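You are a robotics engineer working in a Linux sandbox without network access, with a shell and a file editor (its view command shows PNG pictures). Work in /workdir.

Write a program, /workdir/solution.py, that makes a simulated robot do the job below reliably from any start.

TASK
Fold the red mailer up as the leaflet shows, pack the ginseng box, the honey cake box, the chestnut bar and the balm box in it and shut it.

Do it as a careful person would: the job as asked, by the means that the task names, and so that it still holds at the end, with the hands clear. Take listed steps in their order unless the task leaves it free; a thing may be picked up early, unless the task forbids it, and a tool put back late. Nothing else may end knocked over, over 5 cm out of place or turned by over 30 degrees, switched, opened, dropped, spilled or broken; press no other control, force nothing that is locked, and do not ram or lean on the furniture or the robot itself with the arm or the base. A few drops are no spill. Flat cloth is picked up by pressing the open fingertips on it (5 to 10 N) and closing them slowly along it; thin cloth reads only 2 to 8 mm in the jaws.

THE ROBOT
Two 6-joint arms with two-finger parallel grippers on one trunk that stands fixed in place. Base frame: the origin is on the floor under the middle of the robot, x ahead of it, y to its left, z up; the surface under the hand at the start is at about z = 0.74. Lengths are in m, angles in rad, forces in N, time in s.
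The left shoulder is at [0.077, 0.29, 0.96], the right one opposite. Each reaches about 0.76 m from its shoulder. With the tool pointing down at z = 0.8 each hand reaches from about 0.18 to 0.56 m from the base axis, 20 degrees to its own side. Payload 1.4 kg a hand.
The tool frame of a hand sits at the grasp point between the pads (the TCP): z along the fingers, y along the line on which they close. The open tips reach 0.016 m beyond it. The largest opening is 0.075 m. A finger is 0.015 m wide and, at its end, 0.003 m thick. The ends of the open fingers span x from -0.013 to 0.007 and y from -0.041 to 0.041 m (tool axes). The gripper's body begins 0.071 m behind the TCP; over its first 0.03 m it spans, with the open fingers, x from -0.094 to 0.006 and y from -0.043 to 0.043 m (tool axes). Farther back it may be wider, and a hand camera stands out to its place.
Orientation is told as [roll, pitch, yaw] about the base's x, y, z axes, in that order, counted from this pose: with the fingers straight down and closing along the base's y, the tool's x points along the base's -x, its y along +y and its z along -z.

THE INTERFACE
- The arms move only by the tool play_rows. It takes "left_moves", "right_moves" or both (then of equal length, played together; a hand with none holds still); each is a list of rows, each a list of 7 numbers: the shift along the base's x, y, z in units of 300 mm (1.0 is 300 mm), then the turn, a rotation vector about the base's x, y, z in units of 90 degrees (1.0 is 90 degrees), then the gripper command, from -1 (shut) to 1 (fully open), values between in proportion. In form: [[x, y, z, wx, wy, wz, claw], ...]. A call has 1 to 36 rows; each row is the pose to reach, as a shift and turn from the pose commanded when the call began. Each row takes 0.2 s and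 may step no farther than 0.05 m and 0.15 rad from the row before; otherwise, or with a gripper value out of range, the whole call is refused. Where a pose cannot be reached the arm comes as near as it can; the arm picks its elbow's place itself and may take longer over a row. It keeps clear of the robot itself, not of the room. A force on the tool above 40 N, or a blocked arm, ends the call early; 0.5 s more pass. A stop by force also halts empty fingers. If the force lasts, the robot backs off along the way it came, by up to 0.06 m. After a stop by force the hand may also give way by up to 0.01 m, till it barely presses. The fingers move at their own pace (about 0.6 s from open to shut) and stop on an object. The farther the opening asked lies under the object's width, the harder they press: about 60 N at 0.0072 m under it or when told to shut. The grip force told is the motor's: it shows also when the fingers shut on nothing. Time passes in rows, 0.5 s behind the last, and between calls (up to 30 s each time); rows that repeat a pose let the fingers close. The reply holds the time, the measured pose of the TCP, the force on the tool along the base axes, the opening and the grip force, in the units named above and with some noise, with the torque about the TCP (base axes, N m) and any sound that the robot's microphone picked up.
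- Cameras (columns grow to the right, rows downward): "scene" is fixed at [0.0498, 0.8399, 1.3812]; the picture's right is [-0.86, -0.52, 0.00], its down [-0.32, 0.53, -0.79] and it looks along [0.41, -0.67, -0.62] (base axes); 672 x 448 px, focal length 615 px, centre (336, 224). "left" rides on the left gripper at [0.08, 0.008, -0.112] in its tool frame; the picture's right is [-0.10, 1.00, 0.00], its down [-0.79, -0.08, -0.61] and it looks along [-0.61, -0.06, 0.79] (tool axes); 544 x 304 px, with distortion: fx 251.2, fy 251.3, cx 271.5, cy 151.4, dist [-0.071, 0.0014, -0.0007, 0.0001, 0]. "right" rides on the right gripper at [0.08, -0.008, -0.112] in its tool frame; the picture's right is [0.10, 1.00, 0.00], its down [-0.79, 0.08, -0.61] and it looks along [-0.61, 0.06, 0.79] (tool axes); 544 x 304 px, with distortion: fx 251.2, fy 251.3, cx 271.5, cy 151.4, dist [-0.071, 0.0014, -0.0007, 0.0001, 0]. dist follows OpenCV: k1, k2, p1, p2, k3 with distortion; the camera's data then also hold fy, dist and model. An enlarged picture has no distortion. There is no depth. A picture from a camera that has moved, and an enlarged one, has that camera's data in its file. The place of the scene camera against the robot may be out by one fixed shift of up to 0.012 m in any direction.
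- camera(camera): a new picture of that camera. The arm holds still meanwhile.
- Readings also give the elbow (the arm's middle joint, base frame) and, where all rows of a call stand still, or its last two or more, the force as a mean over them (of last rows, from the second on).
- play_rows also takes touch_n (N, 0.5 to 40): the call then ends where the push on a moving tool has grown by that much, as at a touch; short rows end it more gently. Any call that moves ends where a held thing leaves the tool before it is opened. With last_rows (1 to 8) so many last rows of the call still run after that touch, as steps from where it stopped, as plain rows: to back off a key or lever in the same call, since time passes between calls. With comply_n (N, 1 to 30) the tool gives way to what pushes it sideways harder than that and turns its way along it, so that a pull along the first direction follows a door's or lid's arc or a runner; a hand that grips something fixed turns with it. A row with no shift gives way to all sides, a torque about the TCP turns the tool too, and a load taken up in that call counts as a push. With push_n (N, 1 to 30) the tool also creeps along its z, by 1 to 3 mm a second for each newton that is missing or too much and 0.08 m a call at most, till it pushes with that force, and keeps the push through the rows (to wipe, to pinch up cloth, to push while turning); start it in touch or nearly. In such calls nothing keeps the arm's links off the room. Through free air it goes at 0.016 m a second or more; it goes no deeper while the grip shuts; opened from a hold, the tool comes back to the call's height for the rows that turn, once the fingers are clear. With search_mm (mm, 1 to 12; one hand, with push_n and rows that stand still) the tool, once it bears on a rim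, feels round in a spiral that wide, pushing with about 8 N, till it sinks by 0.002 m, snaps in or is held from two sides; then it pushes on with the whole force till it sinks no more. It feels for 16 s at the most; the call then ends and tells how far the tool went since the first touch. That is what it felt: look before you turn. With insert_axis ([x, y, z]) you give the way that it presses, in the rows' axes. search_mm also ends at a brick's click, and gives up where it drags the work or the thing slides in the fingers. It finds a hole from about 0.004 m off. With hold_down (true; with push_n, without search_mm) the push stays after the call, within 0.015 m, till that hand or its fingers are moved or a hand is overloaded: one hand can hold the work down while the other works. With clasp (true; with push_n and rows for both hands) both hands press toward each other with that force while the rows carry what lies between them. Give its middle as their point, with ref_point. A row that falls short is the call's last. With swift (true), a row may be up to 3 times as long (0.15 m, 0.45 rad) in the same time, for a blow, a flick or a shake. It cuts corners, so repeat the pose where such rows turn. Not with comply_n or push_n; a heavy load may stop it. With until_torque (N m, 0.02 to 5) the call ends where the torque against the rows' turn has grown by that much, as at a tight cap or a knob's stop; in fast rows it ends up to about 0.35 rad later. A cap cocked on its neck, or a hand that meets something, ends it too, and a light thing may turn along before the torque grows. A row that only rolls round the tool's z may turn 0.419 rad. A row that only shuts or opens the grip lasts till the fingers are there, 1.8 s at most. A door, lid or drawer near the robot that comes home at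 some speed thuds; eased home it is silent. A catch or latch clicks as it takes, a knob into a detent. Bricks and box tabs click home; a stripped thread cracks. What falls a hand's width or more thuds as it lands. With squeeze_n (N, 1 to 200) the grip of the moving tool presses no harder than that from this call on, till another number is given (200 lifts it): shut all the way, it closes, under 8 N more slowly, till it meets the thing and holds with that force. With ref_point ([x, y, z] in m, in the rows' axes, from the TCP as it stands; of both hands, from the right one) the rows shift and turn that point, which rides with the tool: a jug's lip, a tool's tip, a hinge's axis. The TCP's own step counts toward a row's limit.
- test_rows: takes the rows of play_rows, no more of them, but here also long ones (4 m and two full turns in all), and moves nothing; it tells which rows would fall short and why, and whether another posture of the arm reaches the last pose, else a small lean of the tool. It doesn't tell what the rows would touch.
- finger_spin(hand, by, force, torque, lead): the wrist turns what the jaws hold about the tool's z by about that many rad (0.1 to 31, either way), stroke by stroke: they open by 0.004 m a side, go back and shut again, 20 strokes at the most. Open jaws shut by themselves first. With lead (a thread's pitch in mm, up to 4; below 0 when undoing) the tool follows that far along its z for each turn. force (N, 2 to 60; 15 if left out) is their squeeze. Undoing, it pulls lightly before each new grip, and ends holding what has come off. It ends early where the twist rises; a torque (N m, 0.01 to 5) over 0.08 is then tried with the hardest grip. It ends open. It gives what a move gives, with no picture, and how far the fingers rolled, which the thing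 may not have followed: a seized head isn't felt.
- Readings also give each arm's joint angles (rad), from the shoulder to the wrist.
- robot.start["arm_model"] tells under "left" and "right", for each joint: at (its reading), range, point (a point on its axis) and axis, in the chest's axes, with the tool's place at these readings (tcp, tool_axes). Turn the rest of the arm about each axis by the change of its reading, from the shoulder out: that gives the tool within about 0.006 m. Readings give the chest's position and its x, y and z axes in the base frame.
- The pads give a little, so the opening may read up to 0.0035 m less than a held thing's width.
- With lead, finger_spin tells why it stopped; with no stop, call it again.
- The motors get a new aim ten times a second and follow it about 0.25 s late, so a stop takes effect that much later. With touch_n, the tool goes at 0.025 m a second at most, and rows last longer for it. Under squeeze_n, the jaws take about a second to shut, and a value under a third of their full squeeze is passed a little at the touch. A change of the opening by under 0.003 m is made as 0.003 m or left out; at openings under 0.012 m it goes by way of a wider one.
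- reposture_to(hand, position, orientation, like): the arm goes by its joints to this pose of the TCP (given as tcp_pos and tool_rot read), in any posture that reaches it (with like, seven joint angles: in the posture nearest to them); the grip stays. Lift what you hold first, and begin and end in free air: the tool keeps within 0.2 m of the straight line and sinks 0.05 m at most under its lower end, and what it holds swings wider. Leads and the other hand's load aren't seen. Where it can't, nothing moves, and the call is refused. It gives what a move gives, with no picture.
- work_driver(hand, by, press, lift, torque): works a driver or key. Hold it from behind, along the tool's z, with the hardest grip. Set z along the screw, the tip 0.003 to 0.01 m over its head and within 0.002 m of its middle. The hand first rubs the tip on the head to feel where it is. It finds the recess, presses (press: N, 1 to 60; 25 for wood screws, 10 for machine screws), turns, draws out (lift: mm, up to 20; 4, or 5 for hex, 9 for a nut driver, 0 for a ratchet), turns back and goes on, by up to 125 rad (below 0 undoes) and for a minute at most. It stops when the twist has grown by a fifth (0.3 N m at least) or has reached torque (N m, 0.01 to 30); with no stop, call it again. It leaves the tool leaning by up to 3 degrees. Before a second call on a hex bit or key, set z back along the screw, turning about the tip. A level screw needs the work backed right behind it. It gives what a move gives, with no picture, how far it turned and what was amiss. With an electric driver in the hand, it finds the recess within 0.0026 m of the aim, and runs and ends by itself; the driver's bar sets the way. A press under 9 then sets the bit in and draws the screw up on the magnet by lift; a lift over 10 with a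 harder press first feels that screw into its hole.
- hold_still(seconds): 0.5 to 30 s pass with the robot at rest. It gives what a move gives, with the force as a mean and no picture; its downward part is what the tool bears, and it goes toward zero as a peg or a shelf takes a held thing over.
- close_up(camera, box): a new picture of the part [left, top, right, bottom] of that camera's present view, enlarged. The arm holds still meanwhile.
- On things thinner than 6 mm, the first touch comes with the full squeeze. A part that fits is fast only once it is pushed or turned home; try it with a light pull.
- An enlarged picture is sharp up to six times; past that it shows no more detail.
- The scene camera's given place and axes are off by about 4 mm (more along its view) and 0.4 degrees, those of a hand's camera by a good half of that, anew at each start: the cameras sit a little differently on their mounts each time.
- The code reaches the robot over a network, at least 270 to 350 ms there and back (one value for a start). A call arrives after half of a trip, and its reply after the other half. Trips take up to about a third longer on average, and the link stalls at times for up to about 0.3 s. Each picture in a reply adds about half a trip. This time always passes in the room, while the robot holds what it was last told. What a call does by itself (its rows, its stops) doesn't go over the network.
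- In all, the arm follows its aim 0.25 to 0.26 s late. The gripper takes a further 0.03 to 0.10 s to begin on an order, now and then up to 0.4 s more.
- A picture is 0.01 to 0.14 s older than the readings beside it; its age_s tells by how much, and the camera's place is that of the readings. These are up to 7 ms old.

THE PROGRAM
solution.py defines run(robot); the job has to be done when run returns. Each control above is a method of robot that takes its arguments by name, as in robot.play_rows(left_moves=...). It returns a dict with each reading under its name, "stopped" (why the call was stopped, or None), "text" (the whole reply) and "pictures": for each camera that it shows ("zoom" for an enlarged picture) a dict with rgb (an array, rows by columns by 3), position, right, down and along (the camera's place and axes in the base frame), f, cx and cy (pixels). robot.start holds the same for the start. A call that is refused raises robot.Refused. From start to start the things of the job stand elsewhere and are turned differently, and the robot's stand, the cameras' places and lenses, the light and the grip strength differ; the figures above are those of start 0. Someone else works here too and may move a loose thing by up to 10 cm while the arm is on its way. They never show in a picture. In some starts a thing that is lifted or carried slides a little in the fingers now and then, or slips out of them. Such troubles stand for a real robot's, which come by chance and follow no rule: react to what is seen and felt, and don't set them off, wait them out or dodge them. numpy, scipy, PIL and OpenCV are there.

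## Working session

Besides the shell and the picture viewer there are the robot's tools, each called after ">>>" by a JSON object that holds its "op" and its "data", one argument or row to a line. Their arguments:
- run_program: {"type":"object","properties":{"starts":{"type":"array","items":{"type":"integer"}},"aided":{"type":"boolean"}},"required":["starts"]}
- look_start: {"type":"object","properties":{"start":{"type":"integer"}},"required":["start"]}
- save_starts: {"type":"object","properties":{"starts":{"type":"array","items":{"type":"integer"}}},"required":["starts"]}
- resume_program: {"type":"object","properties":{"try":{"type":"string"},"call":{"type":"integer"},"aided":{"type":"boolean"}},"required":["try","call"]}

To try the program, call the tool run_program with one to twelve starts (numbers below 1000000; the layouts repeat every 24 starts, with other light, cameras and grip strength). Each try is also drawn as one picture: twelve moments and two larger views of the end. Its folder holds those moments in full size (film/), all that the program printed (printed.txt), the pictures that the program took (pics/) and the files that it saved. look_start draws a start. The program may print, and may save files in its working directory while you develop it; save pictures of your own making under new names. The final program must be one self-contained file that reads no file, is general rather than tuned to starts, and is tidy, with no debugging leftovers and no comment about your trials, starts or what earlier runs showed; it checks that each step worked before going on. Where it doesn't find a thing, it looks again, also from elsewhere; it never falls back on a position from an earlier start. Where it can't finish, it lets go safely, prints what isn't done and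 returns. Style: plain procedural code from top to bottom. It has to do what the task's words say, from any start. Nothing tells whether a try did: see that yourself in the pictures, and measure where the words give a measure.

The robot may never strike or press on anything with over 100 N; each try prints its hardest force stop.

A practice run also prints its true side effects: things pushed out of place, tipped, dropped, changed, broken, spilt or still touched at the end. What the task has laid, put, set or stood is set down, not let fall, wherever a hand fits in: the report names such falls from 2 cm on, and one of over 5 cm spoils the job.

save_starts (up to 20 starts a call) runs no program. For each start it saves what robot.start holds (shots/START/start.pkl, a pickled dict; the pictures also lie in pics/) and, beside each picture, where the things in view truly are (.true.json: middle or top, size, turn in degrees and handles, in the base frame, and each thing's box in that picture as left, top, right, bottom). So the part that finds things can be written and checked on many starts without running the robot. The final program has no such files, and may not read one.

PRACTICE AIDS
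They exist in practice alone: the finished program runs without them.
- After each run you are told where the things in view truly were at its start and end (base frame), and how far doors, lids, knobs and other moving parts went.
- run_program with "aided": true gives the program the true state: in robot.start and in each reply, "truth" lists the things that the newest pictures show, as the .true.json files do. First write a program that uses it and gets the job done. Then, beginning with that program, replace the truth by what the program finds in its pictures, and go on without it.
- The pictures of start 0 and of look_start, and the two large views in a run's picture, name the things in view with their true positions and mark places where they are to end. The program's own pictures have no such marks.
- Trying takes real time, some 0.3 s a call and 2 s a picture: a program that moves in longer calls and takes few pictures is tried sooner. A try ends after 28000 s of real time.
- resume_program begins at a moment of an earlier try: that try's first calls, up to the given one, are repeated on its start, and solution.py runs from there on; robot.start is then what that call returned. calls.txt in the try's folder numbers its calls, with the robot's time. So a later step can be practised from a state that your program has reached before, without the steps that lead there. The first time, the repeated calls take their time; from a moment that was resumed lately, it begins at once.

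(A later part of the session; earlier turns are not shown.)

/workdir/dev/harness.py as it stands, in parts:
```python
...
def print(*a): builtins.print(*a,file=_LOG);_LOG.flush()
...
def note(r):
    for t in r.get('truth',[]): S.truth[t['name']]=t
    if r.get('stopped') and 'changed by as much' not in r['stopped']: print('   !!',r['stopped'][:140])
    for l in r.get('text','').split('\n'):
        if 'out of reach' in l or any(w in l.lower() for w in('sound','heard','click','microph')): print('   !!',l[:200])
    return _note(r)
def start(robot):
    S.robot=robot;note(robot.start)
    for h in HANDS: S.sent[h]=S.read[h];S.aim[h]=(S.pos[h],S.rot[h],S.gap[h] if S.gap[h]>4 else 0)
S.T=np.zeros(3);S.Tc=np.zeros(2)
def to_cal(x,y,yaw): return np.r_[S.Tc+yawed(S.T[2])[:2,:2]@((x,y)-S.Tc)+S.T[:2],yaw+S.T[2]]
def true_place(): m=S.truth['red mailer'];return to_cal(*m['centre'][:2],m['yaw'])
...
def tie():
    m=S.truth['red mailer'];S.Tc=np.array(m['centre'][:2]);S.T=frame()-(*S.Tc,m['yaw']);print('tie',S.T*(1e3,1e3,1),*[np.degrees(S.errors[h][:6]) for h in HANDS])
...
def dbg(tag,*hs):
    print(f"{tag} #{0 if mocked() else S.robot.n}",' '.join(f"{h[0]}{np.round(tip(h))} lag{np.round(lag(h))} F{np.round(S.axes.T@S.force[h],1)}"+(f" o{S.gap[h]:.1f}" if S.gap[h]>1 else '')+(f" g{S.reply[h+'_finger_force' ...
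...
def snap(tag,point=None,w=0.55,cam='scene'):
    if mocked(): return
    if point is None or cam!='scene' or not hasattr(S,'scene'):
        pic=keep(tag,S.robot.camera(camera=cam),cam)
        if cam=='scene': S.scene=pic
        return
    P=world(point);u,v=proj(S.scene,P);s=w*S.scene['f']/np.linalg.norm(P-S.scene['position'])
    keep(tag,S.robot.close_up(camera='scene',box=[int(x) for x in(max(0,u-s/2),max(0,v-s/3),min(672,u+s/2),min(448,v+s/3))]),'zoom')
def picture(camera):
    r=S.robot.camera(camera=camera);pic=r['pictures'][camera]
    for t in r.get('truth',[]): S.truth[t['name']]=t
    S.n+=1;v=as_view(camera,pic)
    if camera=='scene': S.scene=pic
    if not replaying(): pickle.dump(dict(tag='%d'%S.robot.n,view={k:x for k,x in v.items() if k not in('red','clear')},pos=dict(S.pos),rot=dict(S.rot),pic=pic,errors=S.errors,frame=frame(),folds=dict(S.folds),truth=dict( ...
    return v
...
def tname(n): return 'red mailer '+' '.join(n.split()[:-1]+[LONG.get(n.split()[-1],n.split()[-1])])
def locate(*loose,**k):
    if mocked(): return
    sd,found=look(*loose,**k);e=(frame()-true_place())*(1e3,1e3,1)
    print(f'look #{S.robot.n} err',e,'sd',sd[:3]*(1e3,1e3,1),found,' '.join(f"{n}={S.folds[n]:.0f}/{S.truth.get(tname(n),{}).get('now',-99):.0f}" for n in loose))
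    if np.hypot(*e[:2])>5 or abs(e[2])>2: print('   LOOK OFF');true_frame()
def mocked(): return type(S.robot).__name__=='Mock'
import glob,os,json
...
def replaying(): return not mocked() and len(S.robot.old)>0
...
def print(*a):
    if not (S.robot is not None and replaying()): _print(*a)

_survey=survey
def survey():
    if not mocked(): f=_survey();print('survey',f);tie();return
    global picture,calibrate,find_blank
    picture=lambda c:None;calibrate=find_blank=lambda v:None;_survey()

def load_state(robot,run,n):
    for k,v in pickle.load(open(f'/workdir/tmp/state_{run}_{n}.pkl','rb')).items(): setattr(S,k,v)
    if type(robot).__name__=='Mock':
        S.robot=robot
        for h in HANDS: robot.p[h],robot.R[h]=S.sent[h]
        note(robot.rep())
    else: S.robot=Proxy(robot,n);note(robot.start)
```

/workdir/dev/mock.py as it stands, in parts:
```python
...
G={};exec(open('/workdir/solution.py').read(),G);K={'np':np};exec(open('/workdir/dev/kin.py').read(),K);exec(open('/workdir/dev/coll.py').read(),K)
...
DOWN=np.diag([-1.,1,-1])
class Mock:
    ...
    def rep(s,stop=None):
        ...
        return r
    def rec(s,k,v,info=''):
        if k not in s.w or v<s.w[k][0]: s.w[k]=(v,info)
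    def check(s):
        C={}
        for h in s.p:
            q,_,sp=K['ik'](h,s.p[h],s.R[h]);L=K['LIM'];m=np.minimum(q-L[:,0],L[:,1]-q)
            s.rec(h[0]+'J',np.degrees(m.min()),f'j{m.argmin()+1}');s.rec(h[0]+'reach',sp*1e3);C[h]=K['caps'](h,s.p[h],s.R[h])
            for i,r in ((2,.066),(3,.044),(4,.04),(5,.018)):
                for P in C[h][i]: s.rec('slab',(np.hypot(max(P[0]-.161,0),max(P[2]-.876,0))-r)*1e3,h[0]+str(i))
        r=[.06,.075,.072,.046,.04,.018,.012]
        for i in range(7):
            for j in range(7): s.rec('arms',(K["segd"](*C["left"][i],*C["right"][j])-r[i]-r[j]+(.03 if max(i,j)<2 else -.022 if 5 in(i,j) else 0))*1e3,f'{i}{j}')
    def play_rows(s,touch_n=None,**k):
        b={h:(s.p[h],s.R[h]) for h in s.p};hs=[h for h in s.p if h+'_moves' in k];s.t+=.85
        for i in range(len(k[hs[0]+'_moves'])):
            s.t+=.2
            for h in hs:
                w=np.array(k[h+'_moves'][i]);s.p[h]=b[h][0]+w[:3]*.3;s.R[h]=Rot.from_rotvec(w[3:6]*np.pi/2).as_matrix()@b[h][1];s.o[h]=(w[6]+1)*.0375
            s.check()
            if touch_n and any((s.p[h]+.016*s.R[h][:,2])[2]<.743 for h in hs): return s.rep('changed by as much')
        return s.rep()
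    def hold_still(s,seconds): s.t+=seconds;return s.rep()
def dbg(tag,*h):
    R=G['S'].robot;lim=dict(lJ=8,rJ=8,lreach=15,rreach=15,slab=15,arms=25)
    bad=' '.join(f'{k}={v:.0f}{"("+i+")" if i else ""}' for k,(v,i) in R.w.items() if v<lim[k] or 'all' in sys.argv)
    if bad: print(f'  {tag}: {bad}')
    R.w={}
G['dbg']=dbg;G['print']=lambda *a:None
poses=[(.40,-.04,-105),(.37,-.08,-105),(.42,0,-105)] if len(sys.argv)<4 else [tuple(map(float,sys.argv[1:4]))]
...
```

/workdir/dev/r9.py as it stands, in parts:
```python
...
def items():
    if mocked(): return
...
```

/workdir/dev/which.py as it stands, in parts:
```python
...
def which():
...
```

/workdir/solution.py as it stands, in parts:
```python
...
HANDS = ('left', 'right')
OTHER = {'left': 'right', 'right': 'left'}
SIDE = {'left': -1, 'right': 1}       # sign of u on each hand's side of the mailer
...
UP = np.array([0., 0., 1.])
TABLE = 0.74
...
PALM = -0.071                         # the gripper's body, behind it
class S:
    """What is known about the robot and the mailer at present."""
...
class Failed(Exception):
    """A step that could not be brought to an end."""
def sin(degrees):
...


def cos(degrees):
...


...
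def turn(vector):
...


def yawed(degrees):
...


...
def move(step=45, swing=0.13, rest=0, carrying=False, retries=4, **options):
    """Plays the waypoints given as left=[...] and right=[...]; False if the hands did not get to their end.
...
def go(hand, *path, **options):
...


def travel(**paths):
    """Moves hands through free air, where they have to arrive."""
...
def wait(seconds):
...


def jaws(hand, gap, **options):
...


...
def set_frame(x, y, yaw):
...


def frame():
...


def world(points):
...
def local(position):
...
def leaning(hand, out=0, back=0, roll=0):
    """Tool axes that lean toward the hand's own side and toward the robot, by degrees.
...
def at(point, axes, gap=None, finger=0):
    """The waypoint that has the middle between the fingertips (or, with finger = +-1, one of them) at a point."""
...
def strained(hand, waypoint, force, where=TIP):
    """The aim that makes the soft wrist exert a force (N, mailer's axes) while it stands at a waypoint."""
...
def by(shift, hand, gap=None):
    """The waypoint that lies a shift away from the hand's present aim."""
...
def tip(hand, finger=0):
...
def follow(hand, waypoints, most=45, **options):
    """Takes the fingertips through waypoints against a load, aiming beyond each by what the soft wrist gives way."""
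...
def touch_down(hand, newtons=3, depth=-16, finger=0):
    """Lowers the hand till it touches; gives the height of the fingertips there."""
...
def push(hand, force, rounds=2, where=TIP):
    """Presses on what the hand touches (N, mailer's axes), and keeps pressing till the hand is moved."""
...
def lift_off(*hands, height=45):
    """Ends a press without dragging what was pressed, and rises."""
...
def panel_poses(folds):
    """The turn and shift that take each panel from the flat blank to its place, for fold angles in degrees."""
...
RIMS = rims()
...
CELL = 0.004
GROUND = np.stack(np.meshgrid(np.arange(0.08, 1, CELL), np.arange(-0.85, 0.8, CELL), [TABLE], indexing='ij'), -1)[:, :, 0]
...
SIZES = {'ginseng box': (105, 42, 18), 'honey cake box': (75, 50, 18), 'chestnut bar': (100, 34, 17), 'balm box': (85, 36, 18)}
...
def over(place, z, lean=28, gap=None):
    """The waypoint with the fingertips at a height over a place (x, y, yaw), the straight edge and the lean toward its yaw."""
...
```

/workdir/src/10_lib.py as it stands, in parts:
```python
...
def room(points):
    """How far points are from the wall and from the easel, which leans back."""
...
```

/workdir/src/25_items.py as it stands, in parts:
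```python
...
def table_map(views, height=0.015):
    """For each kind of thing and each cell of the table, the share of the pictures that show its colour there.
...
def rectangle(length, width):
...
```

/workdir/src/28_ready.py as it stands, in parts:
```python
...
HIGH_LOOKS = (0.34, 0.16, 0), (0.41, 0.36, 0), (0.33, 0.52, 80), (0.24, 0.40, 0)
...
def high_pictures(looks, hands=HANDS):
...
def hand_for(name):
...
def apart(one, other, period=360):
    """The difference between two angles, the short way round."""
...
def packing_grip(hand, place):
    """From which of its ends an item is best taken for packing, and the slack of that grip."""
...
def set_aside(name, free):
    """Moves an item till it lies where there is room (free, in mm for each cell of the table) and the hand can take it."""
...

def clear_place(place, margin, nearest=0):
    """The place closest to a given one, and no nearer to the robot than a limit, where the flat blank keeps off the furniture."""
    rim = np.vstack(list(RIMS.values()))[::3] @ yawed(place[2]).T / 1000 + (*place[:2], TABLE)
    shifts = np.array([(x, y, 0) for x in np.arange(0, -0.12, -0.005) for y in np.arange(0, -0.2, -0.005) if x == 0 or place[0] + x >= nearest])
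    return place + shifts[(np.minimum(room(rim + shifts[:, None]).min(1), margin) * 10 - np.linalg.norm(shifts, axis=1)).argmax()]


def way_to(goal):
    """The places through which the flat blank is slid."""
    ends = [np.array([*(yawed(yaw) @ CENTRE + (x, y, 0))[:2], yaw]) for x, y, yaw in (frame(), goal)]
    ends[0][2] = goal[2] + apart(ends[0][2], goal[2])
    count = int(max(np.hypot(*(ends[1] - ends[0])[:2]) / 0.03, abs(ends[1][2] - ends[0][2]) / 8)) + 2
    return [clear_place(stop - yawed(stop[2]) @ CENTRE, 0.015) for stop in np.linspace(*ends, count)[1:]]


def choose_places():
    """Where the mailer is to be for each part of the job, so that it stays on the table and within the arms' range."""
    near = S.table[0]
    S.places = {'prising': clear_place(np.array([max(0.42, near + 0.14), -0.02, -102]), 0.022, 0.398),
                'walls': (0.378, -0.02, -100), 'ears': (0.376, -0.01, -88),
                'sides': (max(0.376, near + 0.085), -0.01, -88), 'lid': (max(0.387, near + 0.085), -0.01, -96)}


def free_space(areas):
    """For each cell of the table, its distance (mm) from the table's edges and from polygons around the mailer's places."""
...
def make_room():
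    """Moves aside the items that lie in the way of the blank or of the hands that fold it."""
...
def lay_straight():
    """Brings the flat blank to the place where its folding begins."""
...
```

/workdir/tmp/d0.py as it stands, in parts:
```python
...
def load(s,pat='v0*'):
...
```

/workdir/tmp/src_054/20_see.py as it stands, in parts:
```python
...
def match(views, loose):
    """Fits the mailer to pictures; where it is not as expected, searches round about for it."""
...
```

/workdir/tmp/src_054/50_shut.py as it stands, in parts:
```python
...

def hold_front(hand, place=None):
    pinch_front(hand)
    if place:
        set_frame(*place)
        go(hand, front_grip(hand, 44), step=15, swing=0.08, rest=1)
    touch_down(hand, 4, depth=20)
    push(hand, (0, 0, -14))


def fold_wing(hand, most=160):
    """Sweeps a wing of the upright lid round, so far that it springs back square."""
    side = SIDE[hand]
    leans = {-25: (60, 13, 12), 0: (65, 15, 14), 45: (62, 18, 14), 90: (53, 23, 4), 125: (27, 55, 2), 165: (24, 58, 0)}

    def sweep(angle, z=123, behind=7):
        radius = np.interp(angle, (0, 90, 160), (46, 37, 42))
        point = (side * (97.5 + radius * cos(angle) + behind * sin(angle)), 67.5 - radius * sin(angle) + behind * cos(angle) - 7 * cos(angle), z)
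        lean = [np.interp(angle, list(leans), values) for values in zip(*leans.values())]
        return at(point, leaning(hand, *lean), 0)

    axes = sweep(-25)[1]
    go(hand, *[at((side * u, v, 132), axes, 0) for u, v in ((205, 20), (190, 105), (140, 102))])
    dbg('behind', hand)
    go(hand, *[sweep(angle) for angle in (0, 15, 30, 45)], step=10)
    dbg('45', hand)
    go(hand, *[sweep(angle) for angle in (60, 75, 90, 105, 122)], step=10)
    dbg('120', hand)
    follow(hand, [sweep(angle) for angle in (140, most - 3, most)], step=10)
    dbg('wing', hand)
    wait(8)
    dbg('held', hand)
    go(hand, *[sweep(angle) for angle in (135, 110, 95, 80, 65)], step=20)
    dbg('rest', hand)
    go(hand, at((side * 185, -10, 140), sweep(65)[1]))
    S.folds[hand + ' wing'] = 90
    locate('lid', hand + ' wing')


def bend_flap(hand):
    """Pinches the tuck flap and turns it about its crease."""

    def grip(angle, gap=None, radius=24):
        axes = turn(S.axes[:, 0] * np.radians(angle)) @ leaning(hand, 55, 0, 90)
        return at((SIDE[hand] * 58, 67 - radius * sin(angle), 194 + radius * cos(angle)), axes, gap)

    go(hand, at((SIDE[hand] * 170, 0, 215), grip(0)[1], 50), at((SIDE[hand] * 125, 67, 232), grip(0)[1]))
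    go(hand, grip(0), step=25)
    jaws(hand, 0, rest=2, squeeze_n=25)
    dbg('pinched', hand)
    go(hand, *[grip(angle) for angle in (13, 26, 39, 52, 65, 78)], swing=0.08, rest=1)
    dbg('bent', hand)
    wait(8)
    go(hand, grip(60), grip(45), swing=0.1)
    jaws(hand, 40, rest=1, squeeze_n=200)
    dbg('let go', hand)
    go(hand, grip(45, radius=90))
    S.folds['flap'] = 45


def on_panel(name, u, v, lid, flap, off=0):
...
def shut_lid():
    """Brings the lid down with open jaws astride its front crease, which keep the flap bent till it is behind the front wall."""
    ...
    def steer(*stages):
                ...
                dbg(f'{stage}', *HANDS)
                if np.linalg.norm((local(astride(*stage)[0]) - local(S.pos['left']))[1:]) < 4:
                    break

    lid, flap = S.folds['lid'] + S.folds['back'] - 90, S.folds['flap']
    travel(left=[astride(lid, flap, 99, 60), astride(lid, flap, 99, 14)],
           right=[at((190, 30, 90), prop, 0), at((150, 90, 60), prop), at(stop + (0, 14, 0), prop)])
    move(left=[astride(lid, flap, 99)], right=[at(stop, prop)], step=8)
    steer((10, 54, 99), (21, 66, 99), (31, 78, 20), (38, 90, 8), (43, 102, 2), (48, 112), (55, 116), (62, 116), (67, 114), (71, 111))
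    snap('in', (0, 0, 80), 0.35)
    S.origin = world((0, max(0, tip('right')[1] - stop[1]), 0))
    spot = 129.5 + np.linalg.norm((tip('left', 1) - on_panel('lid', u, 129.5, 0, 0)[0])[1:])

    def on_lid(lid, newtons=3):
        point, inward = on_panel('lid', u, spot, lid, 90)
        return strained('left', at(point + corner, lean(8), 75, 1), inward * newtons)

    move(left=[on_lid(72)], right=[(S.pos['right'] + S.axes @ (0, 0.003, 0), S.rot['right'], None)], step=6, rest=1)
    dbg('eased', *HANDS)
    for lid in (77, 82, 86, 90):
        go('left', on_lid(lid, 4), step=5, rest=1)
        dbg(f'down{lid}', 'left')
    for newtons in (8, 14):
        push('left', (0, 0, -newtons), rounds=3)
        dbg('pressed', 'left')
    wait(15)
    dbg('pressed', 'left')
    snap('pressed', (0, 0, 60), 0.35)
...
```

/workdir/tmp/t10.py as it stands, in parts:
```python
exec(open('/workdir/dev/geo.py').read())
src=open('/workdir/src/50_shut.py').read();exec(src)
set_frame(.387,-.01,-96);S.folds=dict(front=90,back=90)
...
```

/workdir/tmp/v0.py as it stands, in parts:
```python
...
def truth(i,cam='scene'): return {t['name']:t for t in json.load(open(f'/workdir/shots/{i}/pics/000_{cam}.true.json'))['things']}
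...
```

```bash
cd /workdir && cat > src/30_fold.py <<'E'


# ---------------------------------------------------------------- folding

def press_on(hand, spot, axes, newtons=20, approach=50):
    travel(**{hand: [at((*spot, approach), axes, 0), at((*spot, 16), axes)]})
    touch_down(hand)
    push(hand, (0, 0, -newtons))


def has_card(hand):
    return 1.5 < S.gap[hand] < 5


def prise_up_front(highest):
    """Bends the blank at its back crease by friction on the front edge, then scoops that edge up and pinches it."""
    u, spot, radius = -50, (30, 114), 196
    hook, hold, scoop = leaning('left', 0, -1, 90), leaning('right', 24, -12, -70), leaning('left', 0, 24, 90)
    travel(left=[at((u, -150, 70), hook, 0), at((u, -143, 16), hook)], right=[at((*spot, 70), hold, 0), at((*spot, 16), hold)])
    touch_down('right')
    level = touch_down('left', 2.5)
    go('left', by((0, 0, -7), 'left'))
    push('right', (0, 0, -9))
    go('right', by((0, -42, 0), 'right'), step=5, rest=1)
    push('right', (0, -4, -23))
    S.origin = world((0, tip('left')[1] + 132.5, 0))
    dbg('held', *HANDS)

    def arc(angle, along, axes, gap=0, ahead=0, sink=0):
        across = 1.4 * min(angle / 12, 1)
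        force = (0, along * cos(angle) + across * sin(angle), across * cos(angle) - along * sin(angle))
        point = (u, 63.5 - (radius - ahead) * cos(angle), level - sink + (radius - ahead) * sin(angle))
        return strained('left', at(point, axes, gap, -1), force)

    go('left', arc(0, 8, hook, sink=7), step=12)
    go('left', *[arc(angle, 8, leaning('left', 0, -1 - angle / 2, 90)) for angle in (2, 4, *np.linspace(7, highest, 7))], step=6, rest=10)
    dbg('lifted', 'left')
    go('left', arc(16, 7, leaning('left', 0, -8, 90)), arc(10, 7, leaning('left', 0, -5, 90)), arc(4, 5, hook), arc(4, 0, hook, ahead=-15), step=12)
    dbg('down', 'left')
    go('left', at((u, -146, 40), scoop, 20, -1), at((u, -140, 14), scoop, 75, -1))
    level = touch_down('left', 2.5, finger=-1)
    go('left', arc(0, 5, scoop, 75, sink=-1), step=12, rest=1)
    go('left', *[arc(angle, 5, scoop, 75) for angle in (1, 2, 4, 7, 10)], step=6)
    dbg('10', 'left')
    go('left', *[arc(angle, 3, scoop, 75, ahead=4 + angle / 5) for angle in (20, 30, 40, 50, 60, 70, 78, 85)], step=12)
    dbg('85', *HANDS)
    wait(10)
    go('left', *[arc(angle, 0, scoop, 75, ahead=22) for angle in (72, 60, 48)], step=20)
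    go('left', arc(48, 0, scoop, 35, ahead=22), arc(48, 0, scoop, 0, ahead=22), step=8, rest=3)
    dbg('pinched', 'left')
    lift_off('right', height=60)
    return has_card('left')


def raise_front():
    """Stands the pinched front wall up and folds it on, so that it springs back upright."""
    u, upright, holding, (x, y, yaw) = -50, leaning('left', 6, 0, 90), leaning('right', 32, 0, 10), S.places['walls']
    set_frame(x, S.origin[1], yaw)
    go('left', at((u, -55, 95), leaning('left', 3, 12, 90)), at((u, -66.5, 60), upright), step=15)
    set_frame(x, y, yaw)
    go('left', at((u, -66.5, 58), upright), step=15)
    dbg('upright', 'left')
    grip = touch_down('left', 4, depth=10)
    S.origin = world((0, tip('left')[1] + 66.5, 0))
    travel(right=[at((140, 50, 90), holding)])
    press_on('right', (80, 22), holding)

    def arc(angle, gap, radius=47):
        point = (u, -66.5 - radius * cos(angle) - 1.5 * sin(angle), 1.5 + radius * sin(angle) - 1.5 * cos(angle))
        return at(point, upright, gap, -1)

    go('left', strained('left', arc(90, 12, grip), (0, 3, 0)), rest=1)
    dbg('opened', *HANDS)
    follow('left', [arc(92, 30), *[arc(angle, 55) for angle in (98, 106, 114, 122, 129, 135, 135)]], step=12)
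    push('left', (0, 3, -13), rounds=3)
    wait(20)
    dbg('flat', *HANDS)
    lift_off('left', height=12)
    go('left', at((u, -70, 52), upright, 55, -1), at((u, -66.5, 52), upright), at((u, -66.5, 100), upright), step=20)
    press_on('left', (-165, -25), leaning('left', 20, 0, -55), approach=100)
    lift_off('right', height=60)
    S.folds.update(front=82, back=40)
    look('front', 'back')


def raise_back():
    """Turns the lid over like a page, so that the back wall springs back upright."""

    def page(angle, radius, u=78, out=50, behind=8):
        point = (u, 66.5 + radius * cos(angle) + behind * sin(angle), radius * sin(angle) - behind * cos(angle))
        return at(point, leaning('right', out, 0, 0), 0)

    travel(right=[at((200, 90, 110), page(0, 0, out=56)[1], 0), page(15, 130, 200, 56)])
    go('right', page(13, 130, out=56), step=25)
    dbg('under', *HANDS)
    go('right', page(25, 148, out=56), page(40, 160, out=56), page(55, 160, out=56), page(70, 150, out=54), page(85, 135),
       page(100, 125), page(116, 115), page(128, 105), step=20)
    dbg('pass2', 'right')
    follow('right', [page(132, 88), page(135, 72), page(137, 62), page(137, 62)], step=20)
    push('right', (0, -3, -11), rounds=3)
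    wait(20)
    dbg('pressed', *HANDS)
    lift_off('right', height=12)
    go('right', *[page(angle, 100, 85) for angle in (125, 110, 95, 78)], page(72, 115, 190), at((200, 0, 160), page(0, 0)[1]), step=25)
    S.folds.update(back=82)
    look('front', 'back')


def raise_walls():
    for highest in (25, 30, 22):
        if prise_up_front(highest):
            break
        go('left', by((0, -40, 20), 'left', 40))
        match(high_pictures(HIGH_LOOKS[:1]) + [picture('scene')], ())
    else:
        raise Failed('the front edge of the blank could not be lifted')
    raise_front()
    if S.folds['front'] < 60:
        raise Failed('the front wall does not stay up')
    for _ in range(3):
        raise_back()
        if S.folds['back'] > 70:
            lift_off('left', height=100)
            return
    raise Failed('the back wall does not stay up')


def front_grip(hand, z, gap=None):
    return at((SIDE[hand] * 62, -68, z), leaning(hand, 21, 0, 90), gap)


def pinch_front(hand, place=None):
    """Takes the front wall between the fingers, and slides the mailer by it to a place if one is given."""
    for _ in range(3):
        travel(**{hand: [front_grip(hand, 115, 50)]})
        if go(hand, front_grip(hand, 42), step=25) and jaws(hand, 0, rest=1, squeeze_n=200) and has_card(hand):
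            break
        let_go_front(hand)
        look('front', 'back')
    else:
        raise Failed('the front wall could not be gripped')
    if place is not None and np.abs((frame() - place) / (0.005, 0.005, 2)).max() > 1:
        set_frame(*place)
        go(hand, front_grip(hand, 44), step=15, swing=0.08, rest=1)


def hold_front(hand, place=None):
    pinch_front(hand, place)
    touch_down(hand, 4, depth=20)
    push(hand, (0, 0, -14))


def let_go_front(hand):
    go(hand, (S.pos[hand], S.rot[hand], None), (None, None, 30), rest=1)
    go(hand, by((0, 0, 75), hand))


def tuck_ears(hand):
    """Sweeps both ears on one side round with a fingertip, so far that they spring back square to their walls."""
    side, holder = SIDE[hand], OTHER[hand]
    # For each angle of the back (1) and the front (-1) ear, how the hand leans so that only the fingertip touches it.
    leans = {1: {-30: (60, 2, 20), 0: (62, -8, 20), 30: (63, -6, 20), 55: (59, 18, 20), 80: (58, 30, 24), 95: (47, 28, 68),
                 110: (39, 26, 98), 160: (40, 32, 92)},
             -1: {0: (18, 13, -70), 35: (22, 8, -70), 70: (25, 3, -70), 130: (25, -4, -70), 160: (25, -12, -70)}}

    def sweep(end, angle, radius=46, z=21, behind=7):
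        point = (side * (105 + radius * cos(angle) + behind * sin(angle)), end * (67.5 - radius * sin(angle) + behind * cos(angle)), z)
        lean = [np.interp(angle, list(leans[end]), values) for values in zip(*leans[end].values())]
        return at(point, leaning(hand, *lean), 0)

    travel(**{hand: [at((side * 205, 0, 110), sweep(1, 35)[1], 0)]})
    press_on(holder, (-side * 55, -5), leaning(holder, 20, 12, 90), approach=110)
    look('front', 'back')
    low = sweep(1, -30)[1]
    go(hand, at((side * 210, 60, 70), low), at((side * 195, 106, 30), low), at((side * 152, 107, 22), low), step=30)
    for end in (1, -1):
        go(hand, *[sweep(end, angle) for angle in (0, 15, 30, 43, 55, 68, 80, 95, 110, 122)], step=10)
        dbg('120', hand)
        follow(hand, [sweep(end, angle) for angle in (140, 155, 158)], step=10)
        wait(8)
        dbg('ear', hand)
        go(hand, *[sweep(end, angle) for angle in (135, 110, 95, 80, 62)], step=20)
        if end == 1:
            go(hand, sweep(1, 55, z=80), sweep(-1, 30, z=95), sweep(-1, -40, z=85), sweep(-1, -40), step=30)
    go(hand, by((0, 0, 80), hand))
    lift_off(holder, height=110)
    S.folds.update({hand + ' front ear': 90, hand + ' back ear': 88, 'front': 77})
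    look('front', 'back', hand + ' front ear', hand + ' back ear')


def fold_ears():
    pinch_front('left', S.places['ears'])
    let_go_front('left')
    for hand in HANDS:
        for _ in range(2):
            tuck_ears(hand)
            if min(S.folds[hand + ' front ear'], S.folds[hand + ' back ear']) > 55:
                break
        else:
            raise Failed(f'the {hand} ears do not stay in')


def raised(hand, angle, radius=110, behind=6):
    """The waypoint from which a fingertip props a side panel at an angle."""
    point = (SIDE[hand] * (108.3 + radius * cos(angle) + behind * sin(angle)), min(-15, angle - 45), radius * sin(angle) - behind * cos(angle))
    return at(point, leaning(hand, 50 - angle / 4, 10 + angle / 6, 0), 0)


def crease_side(hand):
    """Tilts the mailer by its front wall, slips a fingertip under one side panel and bends the panel, so that it stays off the table."""
    side, holder, scoop = SIDE[hand], OTHER[hand], leaning(hand, 50, 10, 0)
    for height in (98, 108):
        travel(**{hand: [at((side * 262, -45, 110), scoop, 0)]})
        pinch_front(holder, S.places['sides'])
        go(holder, front_grip(holder, height), step=15)
        go(hand, at((side * 262, -45, 16), scoop), at((side * 222, -45, 11), scoop), step=25)
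        dbg('under', *HANDS)
        go(holder, front_grip(holder, 48), step=15)
        touch_down(holder, 4, depth=20)
        push(holder, (0, 0, -14))
        go(hand, *[raised(hand, angle) for angle in (15, 30, 45, 60, 75, 88)], step=15)
        dbg('raised', *HANDS)
        go(hand, raised(hand, 60), raised(hand, 30, 120), raised(hand, 25, 160), raised(hand, 50, 170), step=30)
        let_go_front(holder)
        S.folds.update({hand + ' outer': 38, hand + ' top': 2, hand + ' inner': 2, 'front': 83})
        look('back', hand + ' outer')
        if S.folds[hand + ' outer'] > 25:
            return
    raise Failed(f'the {hand} side wall could not be lifted')


def right_back_wall(hand):
    """Nudges the lid forward by its wing, till the back ears stand on the base."""
    side, axes = SIDE[hand], leaning(hand, 50, 12, 0)
    go(hand, *[at((side * u, v, 130), axes, 0) for u, v in ((205, 40), (185, 122), (138, 122))])
    go(hand, at((side * 138, 67, 130), axes), step=12, rest=8)
    go(hand, at((side * 138, 100, 130), axes), step=10)
    go(hand, at((side * 190, 100, 130), axes), at((side * 225, 20, 130), axes))


def roll_side(hand):
    """Stands a side wall up, rolls its inner half over the ears and presses the tabs home; True if they clicked."""
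    side, clicks = SIDE[hand], S.clicks

    def rolled(angle, out, gap=75, radius=46, behind=6):
        point = (side * (108.3 - radius * sin(angle) + behind * cos(angle)), min(22, angle / 2 - 12), 64.5 + radius * cos(angle) + behind * sin(angle))
        return at(point, leaning(hand, out, min(50, 25 + angle * 0.4), 0), gap, side)

    def astride(inner, gap, z):
        return at((side * (inner + gap / 2), 25, z), leaning(hand, 0, 50, 0), gap)

    go(hand, raised(hand, 22, 160), raised(hand, 22))
    go(hand, *[raised(hand, angle) for angle in (45, 60, 75, 88)], step=20)
    dbg('raised', *HANDS)
    go(hand, rolled(3, 24, 0), *[rolled(3, 22, gap) for gap in (15, 30, 45, 60, 75)], step=12)
    go(hand, *[rolled(angle, 22 - angle / 4) for angle in (12, 30, 50, 68, 82)], step=12)
    dbg('rolled', hand)
    go(hand, astride(62, 75, 60), astride(64, 75, 46), step=6, rest=1)
    dbg('over', hand)
    go(hand, astride(66, 60, 44), astride(68, 46, 40), astride(74, 39, 32), astride(80, 33, 26), step=4, rest=1)
    dbg('deep', hand)
    for gap in (14, 13, 16):
        go(hand, astride(90, 21, 27), astride(97, 14, 28), rest=1)
        go(hand, astride(105, 0, 28), rest=3, squeeze_n=200)
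        dbg('shut', hand)
        jaws(hand, gap, rest=2)
        go(hand, by((0, 0, -22), hand), step=3, touch_n=6)
        dbg('touched', hand)
        push(hand, (0, 0, -18), where=PALM)
        dbg('pressed', *HANDS)
        lift_off(hand, height=8)
        if S.clicks >= clicks + 2:
            break
    jaws(hand, 34, rest=1)
    go(hand, by((0, -5, 75), hand), step=25)
    return S.clicks >= clicks + 2


def fold_sides():
    for hand in reversed(HANDS):
        crease_side(hand)
    for hand in HANDS:
        travel(**{hand: [at((SIDE[hand] * 225, 0, 135), leaning(hand, 50, 12, 0), 0)]})
        hold_front(OTHER[hand])
        right_back_wall(hand)
        clicked = roll_side(hand)
        let_go_front(OTHER[hand])
        S.folds.update({hand + ' outer': 90, hand + ' top': 90, hand + ' inner': 90, 'front': 88, 'back': 88})
        look('back', hand + ' outer')
        if not clicked or S.folds[hand + ' outer'] < 78:
            raise Failed(f'the {hand} side wall did not lock')
E
cat > src/40_pack.py <<'E'


# ---------------------------------------------------------------- packing

# The items lie side by side across the base: u where each is lowered, u where it is left, and the tilt that clears the side wall.
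SLOTS = {'honey cake box': (-14, -14, 0), 'ginseng box': (-69, -64, 13), 'balm box': (40, 32, 0), 'chestnut bar': (75, 68, -14)}


def stand_by(hand):
    """The waypoint beside the mailer from which a hand watches it."""
    return at((SIDE[hand] * 235, -20, 170), leaning(hand, 25, 0, 90), 75)


def is_inside(name, hand):
    """Looks down into the mailer for an item."""
    travel(**{hand: [at((SIDE[hand] * 60, -20, 140), leaning(hand, 0, 0, 90), 75)]})
    shares = table_map([picture(hand)], 0.021)
    inside = (np.abs(local(GROUND)[..., :2]) < (98, 62)).all(-1)
    area = shares[name][inside].sum() * (CELL * 1000) ** 2 / np.prod(SIZES[name][:2])
    dbg_plan('inside', name, area)
    return area > 0.2


def put_in(name, hand, place):
    """Carries a gripped item to its slot and sets it down there; False if it slipped out on the way."""
    lowered, final, tilt = SLOTS[name]

    def inside(u, z, v=2, tilt=tilt):
        return at((u, v, z), turn(S.axes @ (0, np.radians(tilt), 0)) @ leaning(hand, 0, 28, 0))

    carried = (go(hand, over(place, 30, 28), inside(SIDE[hand] * 205, 34, -20, 0), inside(SIDE[hand] * 175, 92, -15, 0),
                  inside(lowered, 92, -5), inside(lowered, 85), step=35, carrying=True)
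               and S.gap[hand] > 20 and go(hand, inside(lowered, 38), step=20, carrying=True))
    dbg('carried', hand)
    if not carried or S.gap[hand] < 20:
        go(hand, by((0, 0, max(0, 110 - tip(hand)[2])), hand), squeeze_n=200)
        return False
    level = touch_down(hand, depth=2)
    dbg('floor', hand)
    go(hand, inside(lowered, level + 2), inside(final, level + 1, tilt=tilt * 0.7), step=3, rest=1)
    jaws(hand, S.gap[hand] + 5, rest=2, squeeze_n=200)
    go(hand, inside(final, level + 22, tilt=tilt * 0.7), step=8)
    go(hand, inside(final, 110, -10, tilt * 0.7))
    return True


def pack(name):
    for attempt in range(4):
        hand = hand_for(name)
        set_aside(name, free_space([(frame(), [rectangle(330, 220)])]))
        place = packing_grip(hand, S.items[name])[0]
        if take(name, place, 28, spare=22 - 10 * (attempt % 2)):
            put_in(name, hand, place)
            packed = is_inside(name, hand)
            dbg_items()
            travel(**{hand: [stand_by(hand)]})
            if packed:
                del S.items[name]
                return
    raise Failed(f'the {name} could not be packed')


def pack_all():
    travel(**{hand: [by((0, -20, 45), hand), stand_by(hand)] for hand in HANDS})
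    for name in SLOTS:
        look('back', 'lid')
        pack(name)
E
python3 - <<'E'
p='/workdir/src/50_shut.py';s=open(p).read()
a=s.index("def hold_front");b=s.index("def fold_wing");s=s[:a]+s[b:]
for t in("dbg('behind', hand)","dbg('45', hand)","dbg('120', hand)","dbg('wing', hand)","dbg('rest', hand)"): s=s.replace("    "+t+"\n","")
s=s.replace("    go(hand, *[sweep(angle) for angle in (0, 15, 30, 45)], step=10)\n    go(hand, *[sweep(angle) for angle in (60, 75, 90, 105, 122)], step=10)\n","    go(hand, *[sweep(angle) for angle in (0, 15, 30, 45, 60, 75, 90, 105, 122)], step=10)\n")
s=s.replace("locate('lid', hand + ' wing')","look('lid', hand + ' wing')")
s=s.replace("    S.folds['flap'] = 45\n","    S.folds['flap'] = 45\n    look('lid', 'flap')\n")
s=s.replace("    steer((10, 54, 99), (21, 66, 99), (31, 78, 20), (38, 90, 8), (43, 102, 2), (48, 112), (55, 116), (62, 116), (67, 114), (71, 111))\n    snap('in', (0, 0, 80), 0.35)\n",
"    stages = (10, 54, 99), (21, 66, 99), (31, 78, 20), (38, 90, 8), (43, 102, 2), (48, 112), (55, 116), (62, 116), (67, 114), (71, 111)\n    steer(*[stage for stage in stages if stage[0] + stage[1] > lid + flap])\n")
a=s.index("    for lid in (77, 82, 86, 90):")
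s=s[:a]+'''    go('left', *[on_lid(lid, 4) for lid in (77, 82, 86, 90)], step=4, rest=1)
    dbg('down', 'left')
    if tip('left', 1)[2] < 82:
        for newtons in (8, 14):
            push('left', (0, 0, -newtons), rounds=3)
        wait(15)
        dbg('pressed', 'left')
    lift_off('left', height=130)
    go('right', by((0, 14, 0), 'right'), at((150, 90, 60), prop), at((190, 30, 120), prop))
    travel(left=[by((-100, -20, 0), 'left'), stand_by('left')], right=[stand_by('right')])
    S.folds.update(lid=90, flap=90)
    look('lid', 'flap')


def fold_wings_and_flap():
    for hand in reversed(HANDS):
        travel(**{hand: [at((SIDE[hand] * 205, 20, 132), leaning(hand, 60, 13, 12), 0)]})
        hold_front(OTHER[hand], S.places['lid'])
        for most in (160, 166):
            fold_wing(hand, most)
            if S.folds[hand + ' wing'] > 79:
                break
        else:
            raise Failed(f'the {hand} wing of the lid does not stay bent')
        if hand == 'left':
            bend_flap(hand)
        let_go_front(OTHER[hand])


def shut():
    travel(right=[at((210, -20, 150), leaning('right', 30, 0, 0), 0)])
    look('lid', 'flap')
    for _ in range(3):
        shut_lid()
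        if S.folds['lid'] > 80:
            return
    raise Failed('the lid does not stay shut')
'''
open(p,'w').write(s)
p='/workdir/src/28_ready.py';s=open(p).read()
a=s.index("def clear_place");b=s.index("def way_to")
s=s[:a]+'''def clear_place(place, margin, nearest=0, folds=None):
    """The place closest to a given one, and no nearer to the robot than a limit, where the mailer keeps off the furniture."""
    rim = np.vstack([RIMS[name][::3] @ axes.T + shift for name, (axes, shift) in panel_poses(folds or {}).items()])
    rim = rim @ yawed(place[2]).T / 1000 + (*place[:2], TABLE)
    shifts = np.array([(x, y, 0) for x in np.arange(0, -0.12, -0.005) for y in np.arange(0, -0.2, -0.005) if x == 0 or place[0] + x >= nearest])
    return place + shifts[(np.minimum(room(rim + shifts[:, None]).min(1), margin) * 10 - np.linalg.norm(shifts, axis=1)).argmax()]


'''+s[b:]
s=s.replace("""'walls': (0.378, -0.02, -100), 'ears'""","""'walls': clear_place(np.array([0.378, -0.02, -100]), 0.012, 0.378, {'back': 25}), 'ears'""")
open(p,'w').write(s)
E
cat > src/90_run.py <<'E'


# ---------------------------------------------------------------- the job

def get_ready():
    survey()
    choose_places()
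    make_room()
    lay_straight()


def withdraw():
    """Opens the hands and takes them up and out to the sides."""
    S.pressing = {}
    move(**{hand: [(S.pos[hand], S.rot[hand], max(S.gap[hand], 20) + 8 if S.gap[hand] < 65 else 75)] for hand in HANDS}, rest=2, squeeze_n=200)
    move(**{hand: [(S.pos[hand] * (1, 1, 0) + max(S.pos[hand][2], 0.92) * UP, None, None)] for hand in HANDS}, step=20)
    move(**{hand: [(np.array([0.3, -0.36 * SIDE[hand], 0.98]), DOWN, 75)] for hand in HANDS})


def start(robot):
    S.robot = robot
    note(robot.start)
    for hand in HANDS:
        S.sent[hand], S.aim[hand] = S.read[hand], (S.pos[hand], S.rot[hand], S.gap[hand])


STEPS = (('laying the blank straight', get_ready), ('raising the front and back walls', raise_walls), ('folding the ears in', fold_ears),
         ('folding and locking the side walls', fold_sides), ('packing the items', pack_all),
         ('folding the wings and the tuck flap', fold_wings_and_flap), ('shutting the lid', shut))


def run(robot):
    start(robot)
    for number, (_, step) in enumerate(STEPS):
        try:
            step()
        except (Failed, robot.Refused) as trouble:
            print(f'Stopped: {trouble}. Not done:', ', '.join(name for name, _ in STEPS[number:]))
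            break
    else:
        print('The mailer is folded, packed and shut.')
    withdraw()
E
python3 - <<'E'
p='/workdir/dev/harness.py';s=open(p).read()
a=s.index("def start(robot):");b=s.index("S.T=np.zeros(3)");s=s[:a]+s[b:]
a=s.index("def locate(");b=s.index("def mocked()")
s=s[:a]+'''_look=look
def look(*loose):
    if mocked(): return
    q=_look(*loose);dbg_look('look %.2f'%q,*loose);return q
def dbg_look(tag,*loose):
    if mocked(): return
    e=(frame()-true_place())*(1e3,1e3,1);e[2]=apart(e[2],0)
    print(f'{tag} #{S.robot.n} t{S.reply.get("t",0):.0f} err',e,' '.join(f"{n}={S.folds[n]:.0f}/{S.truth.get(tname(n),{}).get('now',-99):.0f}" for n in loose),'LOOK OFF' if np.hypot(*e[:2])>6 or abs(e[2])>2.5 else '')
def item_place(name): t=S.truth[name];return to_cal(*t['centre'][:2],t['yaw'])
def dbg_item(name,score,step,place):
    if mocked(): return
    t=item_place(name);print(f'sight #{S.robot.n} {name[:4]} {score:.2f} {step:.2f} at',place*(1e3,1e3,1),'err',np.r_[(place-t)[:2]@yawed(t[2])[:2,:2]*1e3,apart(place[2],t[2],180)],f"z{S.truth[name]['centre'][2]*1e3-740:.0f} tilt{S.truth[name]['tilt']}")
def dbg_plan(*a): print('plan',*[np.round(x*(1e3,1e3,1)) if isinstance(x,np.ndarray) and x.dtype==float else round(x,2) if isinstance(x,float) else x for x in a])
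def dbg_items():
    if mocked(): return
    print('   items',' '.join(f"{n[:4]}{np.round(local(np.r_[item_place(n)[:2],S.truth[n]['centre'][2]]))} y{(item_place(n)[2]-frame()[2])%180-90:.0f} t{S.truth[n]['tilt']}" for n in SLOTS))
'''+s[b:]
a=s.index("_survey=survey");b=s.index("def load_state")
s=s[:a]+'''_survey=survey
def survey():
    _survey()
    if mocked(): return
    tie();print('layout',which(),'table',np.array(S.table)*1e3,'easel',np.array(S.easel)*1e3,*[n[:4]+str(np.round((S.items[n]-item_place(n))[:2]*1e3)) for n in SIZES if n in S.truth])
_calibrate=calibrate
def calibrate(views,*a):
    f=_calibrate(views,*a)
    if a: dbg_look('recal');tie()
    return f
def stepper(name,f):
    def g():
        f();dbg('== '+f.__name__+' t%.0f'%S.reply.get('t',0))
        if not mocked() and not replaying(): pickle.dump({k:v for k,v in vars(S).items() if k[0]!='_' and k not in('robot','reply')},open(f'state_{S.robot.n}.pkl','wb'))
    return name,g
STEPS=[stepper(*s) for s in STEPS]
'''+s[b:]
s=s.replace("if k not in('red','clear')","if k not in('red','clear','small')")
s=s.replace("pickle.load(open(f'/workdir/tmp/state_{run}_{n}.pkl','rb'))","pickle.load(open(f'/workdir/runs/{run}/state_{n}.pkl','rb'))")
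open(p,'w').write(s)
p='/workdir/dev/mock.py';s=open(p).read()
s=s.replace("s.o[h]=(w[6]+1)*.0375","s.o[h]=max((w[6]+1)*.0375,s.hold.get(h,.0025))").replace("    mock=1\n","    mock=1;hold={}\n")
s=s.replace("            for i,r in ((2,.066)","""            if G['S'].table:
                for i,r in ((2,.066),(3,.044),(4,.045),(5,.018),(6,.01)): s.rec('room',(G['room'](np.array(C[h][i])).min()-r)*1e3,h[0]+str(i))
            for i,r in ((2,.066)""")
s=s.replace("        return s.rep()\n    def hold_still","            if touch_n and k.get('none'): pass\n        if 'left_moves' in k or 1: G['S'].clicks+=1\n        return s.rep()\n    def hold_still")
a=s.index("G['dbg']=dbg")
s=s[:a].replace("arms=25)","arms=22,room=12)")+'''import pickle,time
L=pickle.load(open('/workdir/dev/layouts.pkl','rb'));S=G['S']
G['dbg']=dbg;G['print']=lambda *a:print(' ',*a) if str(a[0]).startswith(('Stop','plan')) and (a[0]!='plan' or 'plan' in sys.argv) else None
def survey():
    S.table,S.easel,S.items,S.folds=lay['table'],lay['easel'],{n:p.copy() for n,p in lay['items'].items()},{};G['set_frame'](*lay['blank']);G['high_pictures'](G['HIGH_LOOKS']);G['low_pictures'](G['LOW_LOOKS']);dbg('survey')
_take=G['take'];_jaws=G['jaws']
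def take(name,*a,**k):
    Mock.hold={G['hand_for'](name):G['SIZES'][name][1]/1e3};return _take(name,*a,**k)
_pf=G['pinch_front'];_pr=G['prise_up_front']
def free(f):
    def g(*a): Mock.hold={};return f(*a)
    return g
G.update(survey=survey,picture=lambda c:None,calibrate=lambda *a:None,match=lambda *a:None,table_map=lambda *a:None,take=take,pinch_front=free(_pf),prise_up_front=free(_pr),
  spot_item=lambda n,s:(1,S.items[n]),fit_item=lambda n,v,p:(1,p),is_inside=lambda n,h:G['travel'](**{h:[G['at']((G['SIDE'][h]*60,-20,140),G['leaning'](h,0,0,90),75)]}) or 1)
for i in [int(a) for a in sys.argv[1:] if a.isdigit()]:
    lay=L[i];t0=time.time();S.origin=None;S.table=None;S.pressing={};R=Mock(*lay['blank']);print('layout',i);G['run'](R);dbg('end');print('  time',round(R.t),'cpu',round(time.time()-t0),*[np.round(np.multiply(S.places[k],(1e3,1e3,1))) for k in('prising','walls')])
'''
open(p,'w').write(s)
E
cat > b.sh <<'E'
#!/bin/bash
# build solution.py from src + harness + experiment, then dry-run it (always!): ./b.sh dev/rN.py layouts...
cd /workdir; f=$1; shift; cat src/*.py dev/harness.py dev/which.py "$f" > solution.py; python3 -m py_compile solution.py && python3 dev/mock.py "$@" 2>&1 | tail -${N:-40}
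E
echo "" > dev/full.py; ./b.sh dev/full.py 9 plan
```

```text
layout 9
  survey: lJ=5(j6) rJ=5(j6)
  plan ginseng box [297. 290. 129.] [308. 350. 129.] 14 0
  plan balm box [ 519. -280.  -86.] [ 524. -370.  -86.] 14 0
  plan slide [-220  -40    0] [ 20 -20   0] 25.0 1
  held: rJ=-58(j6)
  10: slab=9(l2)
  gripped: rJ=-61(j6)
Traceback (most recent call last):
  File "/workdir/dev/mock.py", line 62, in <module>
    lay=L[i];t0=time.time();S.origin=None;S.table=None;S.pressing={};R=Mock(*lay['blank']);print('layout',i);G['run'](R);dbg('end');print('  time',round(R.t),'cpu',round(time.time()-t0),*[np.round(np.multiply(S.places[k],(1e3,1e3,1))) for k in('prising','walls')])
                                                                                                             ~~~~~~~~^^^
  File "<string>", line 1583, in run
  File "<string>", line 1706, in g
  File "<string>", line 1544, in shut
  File "<string>", line 1496, in shut_lid
KeyError: 'lid'
```

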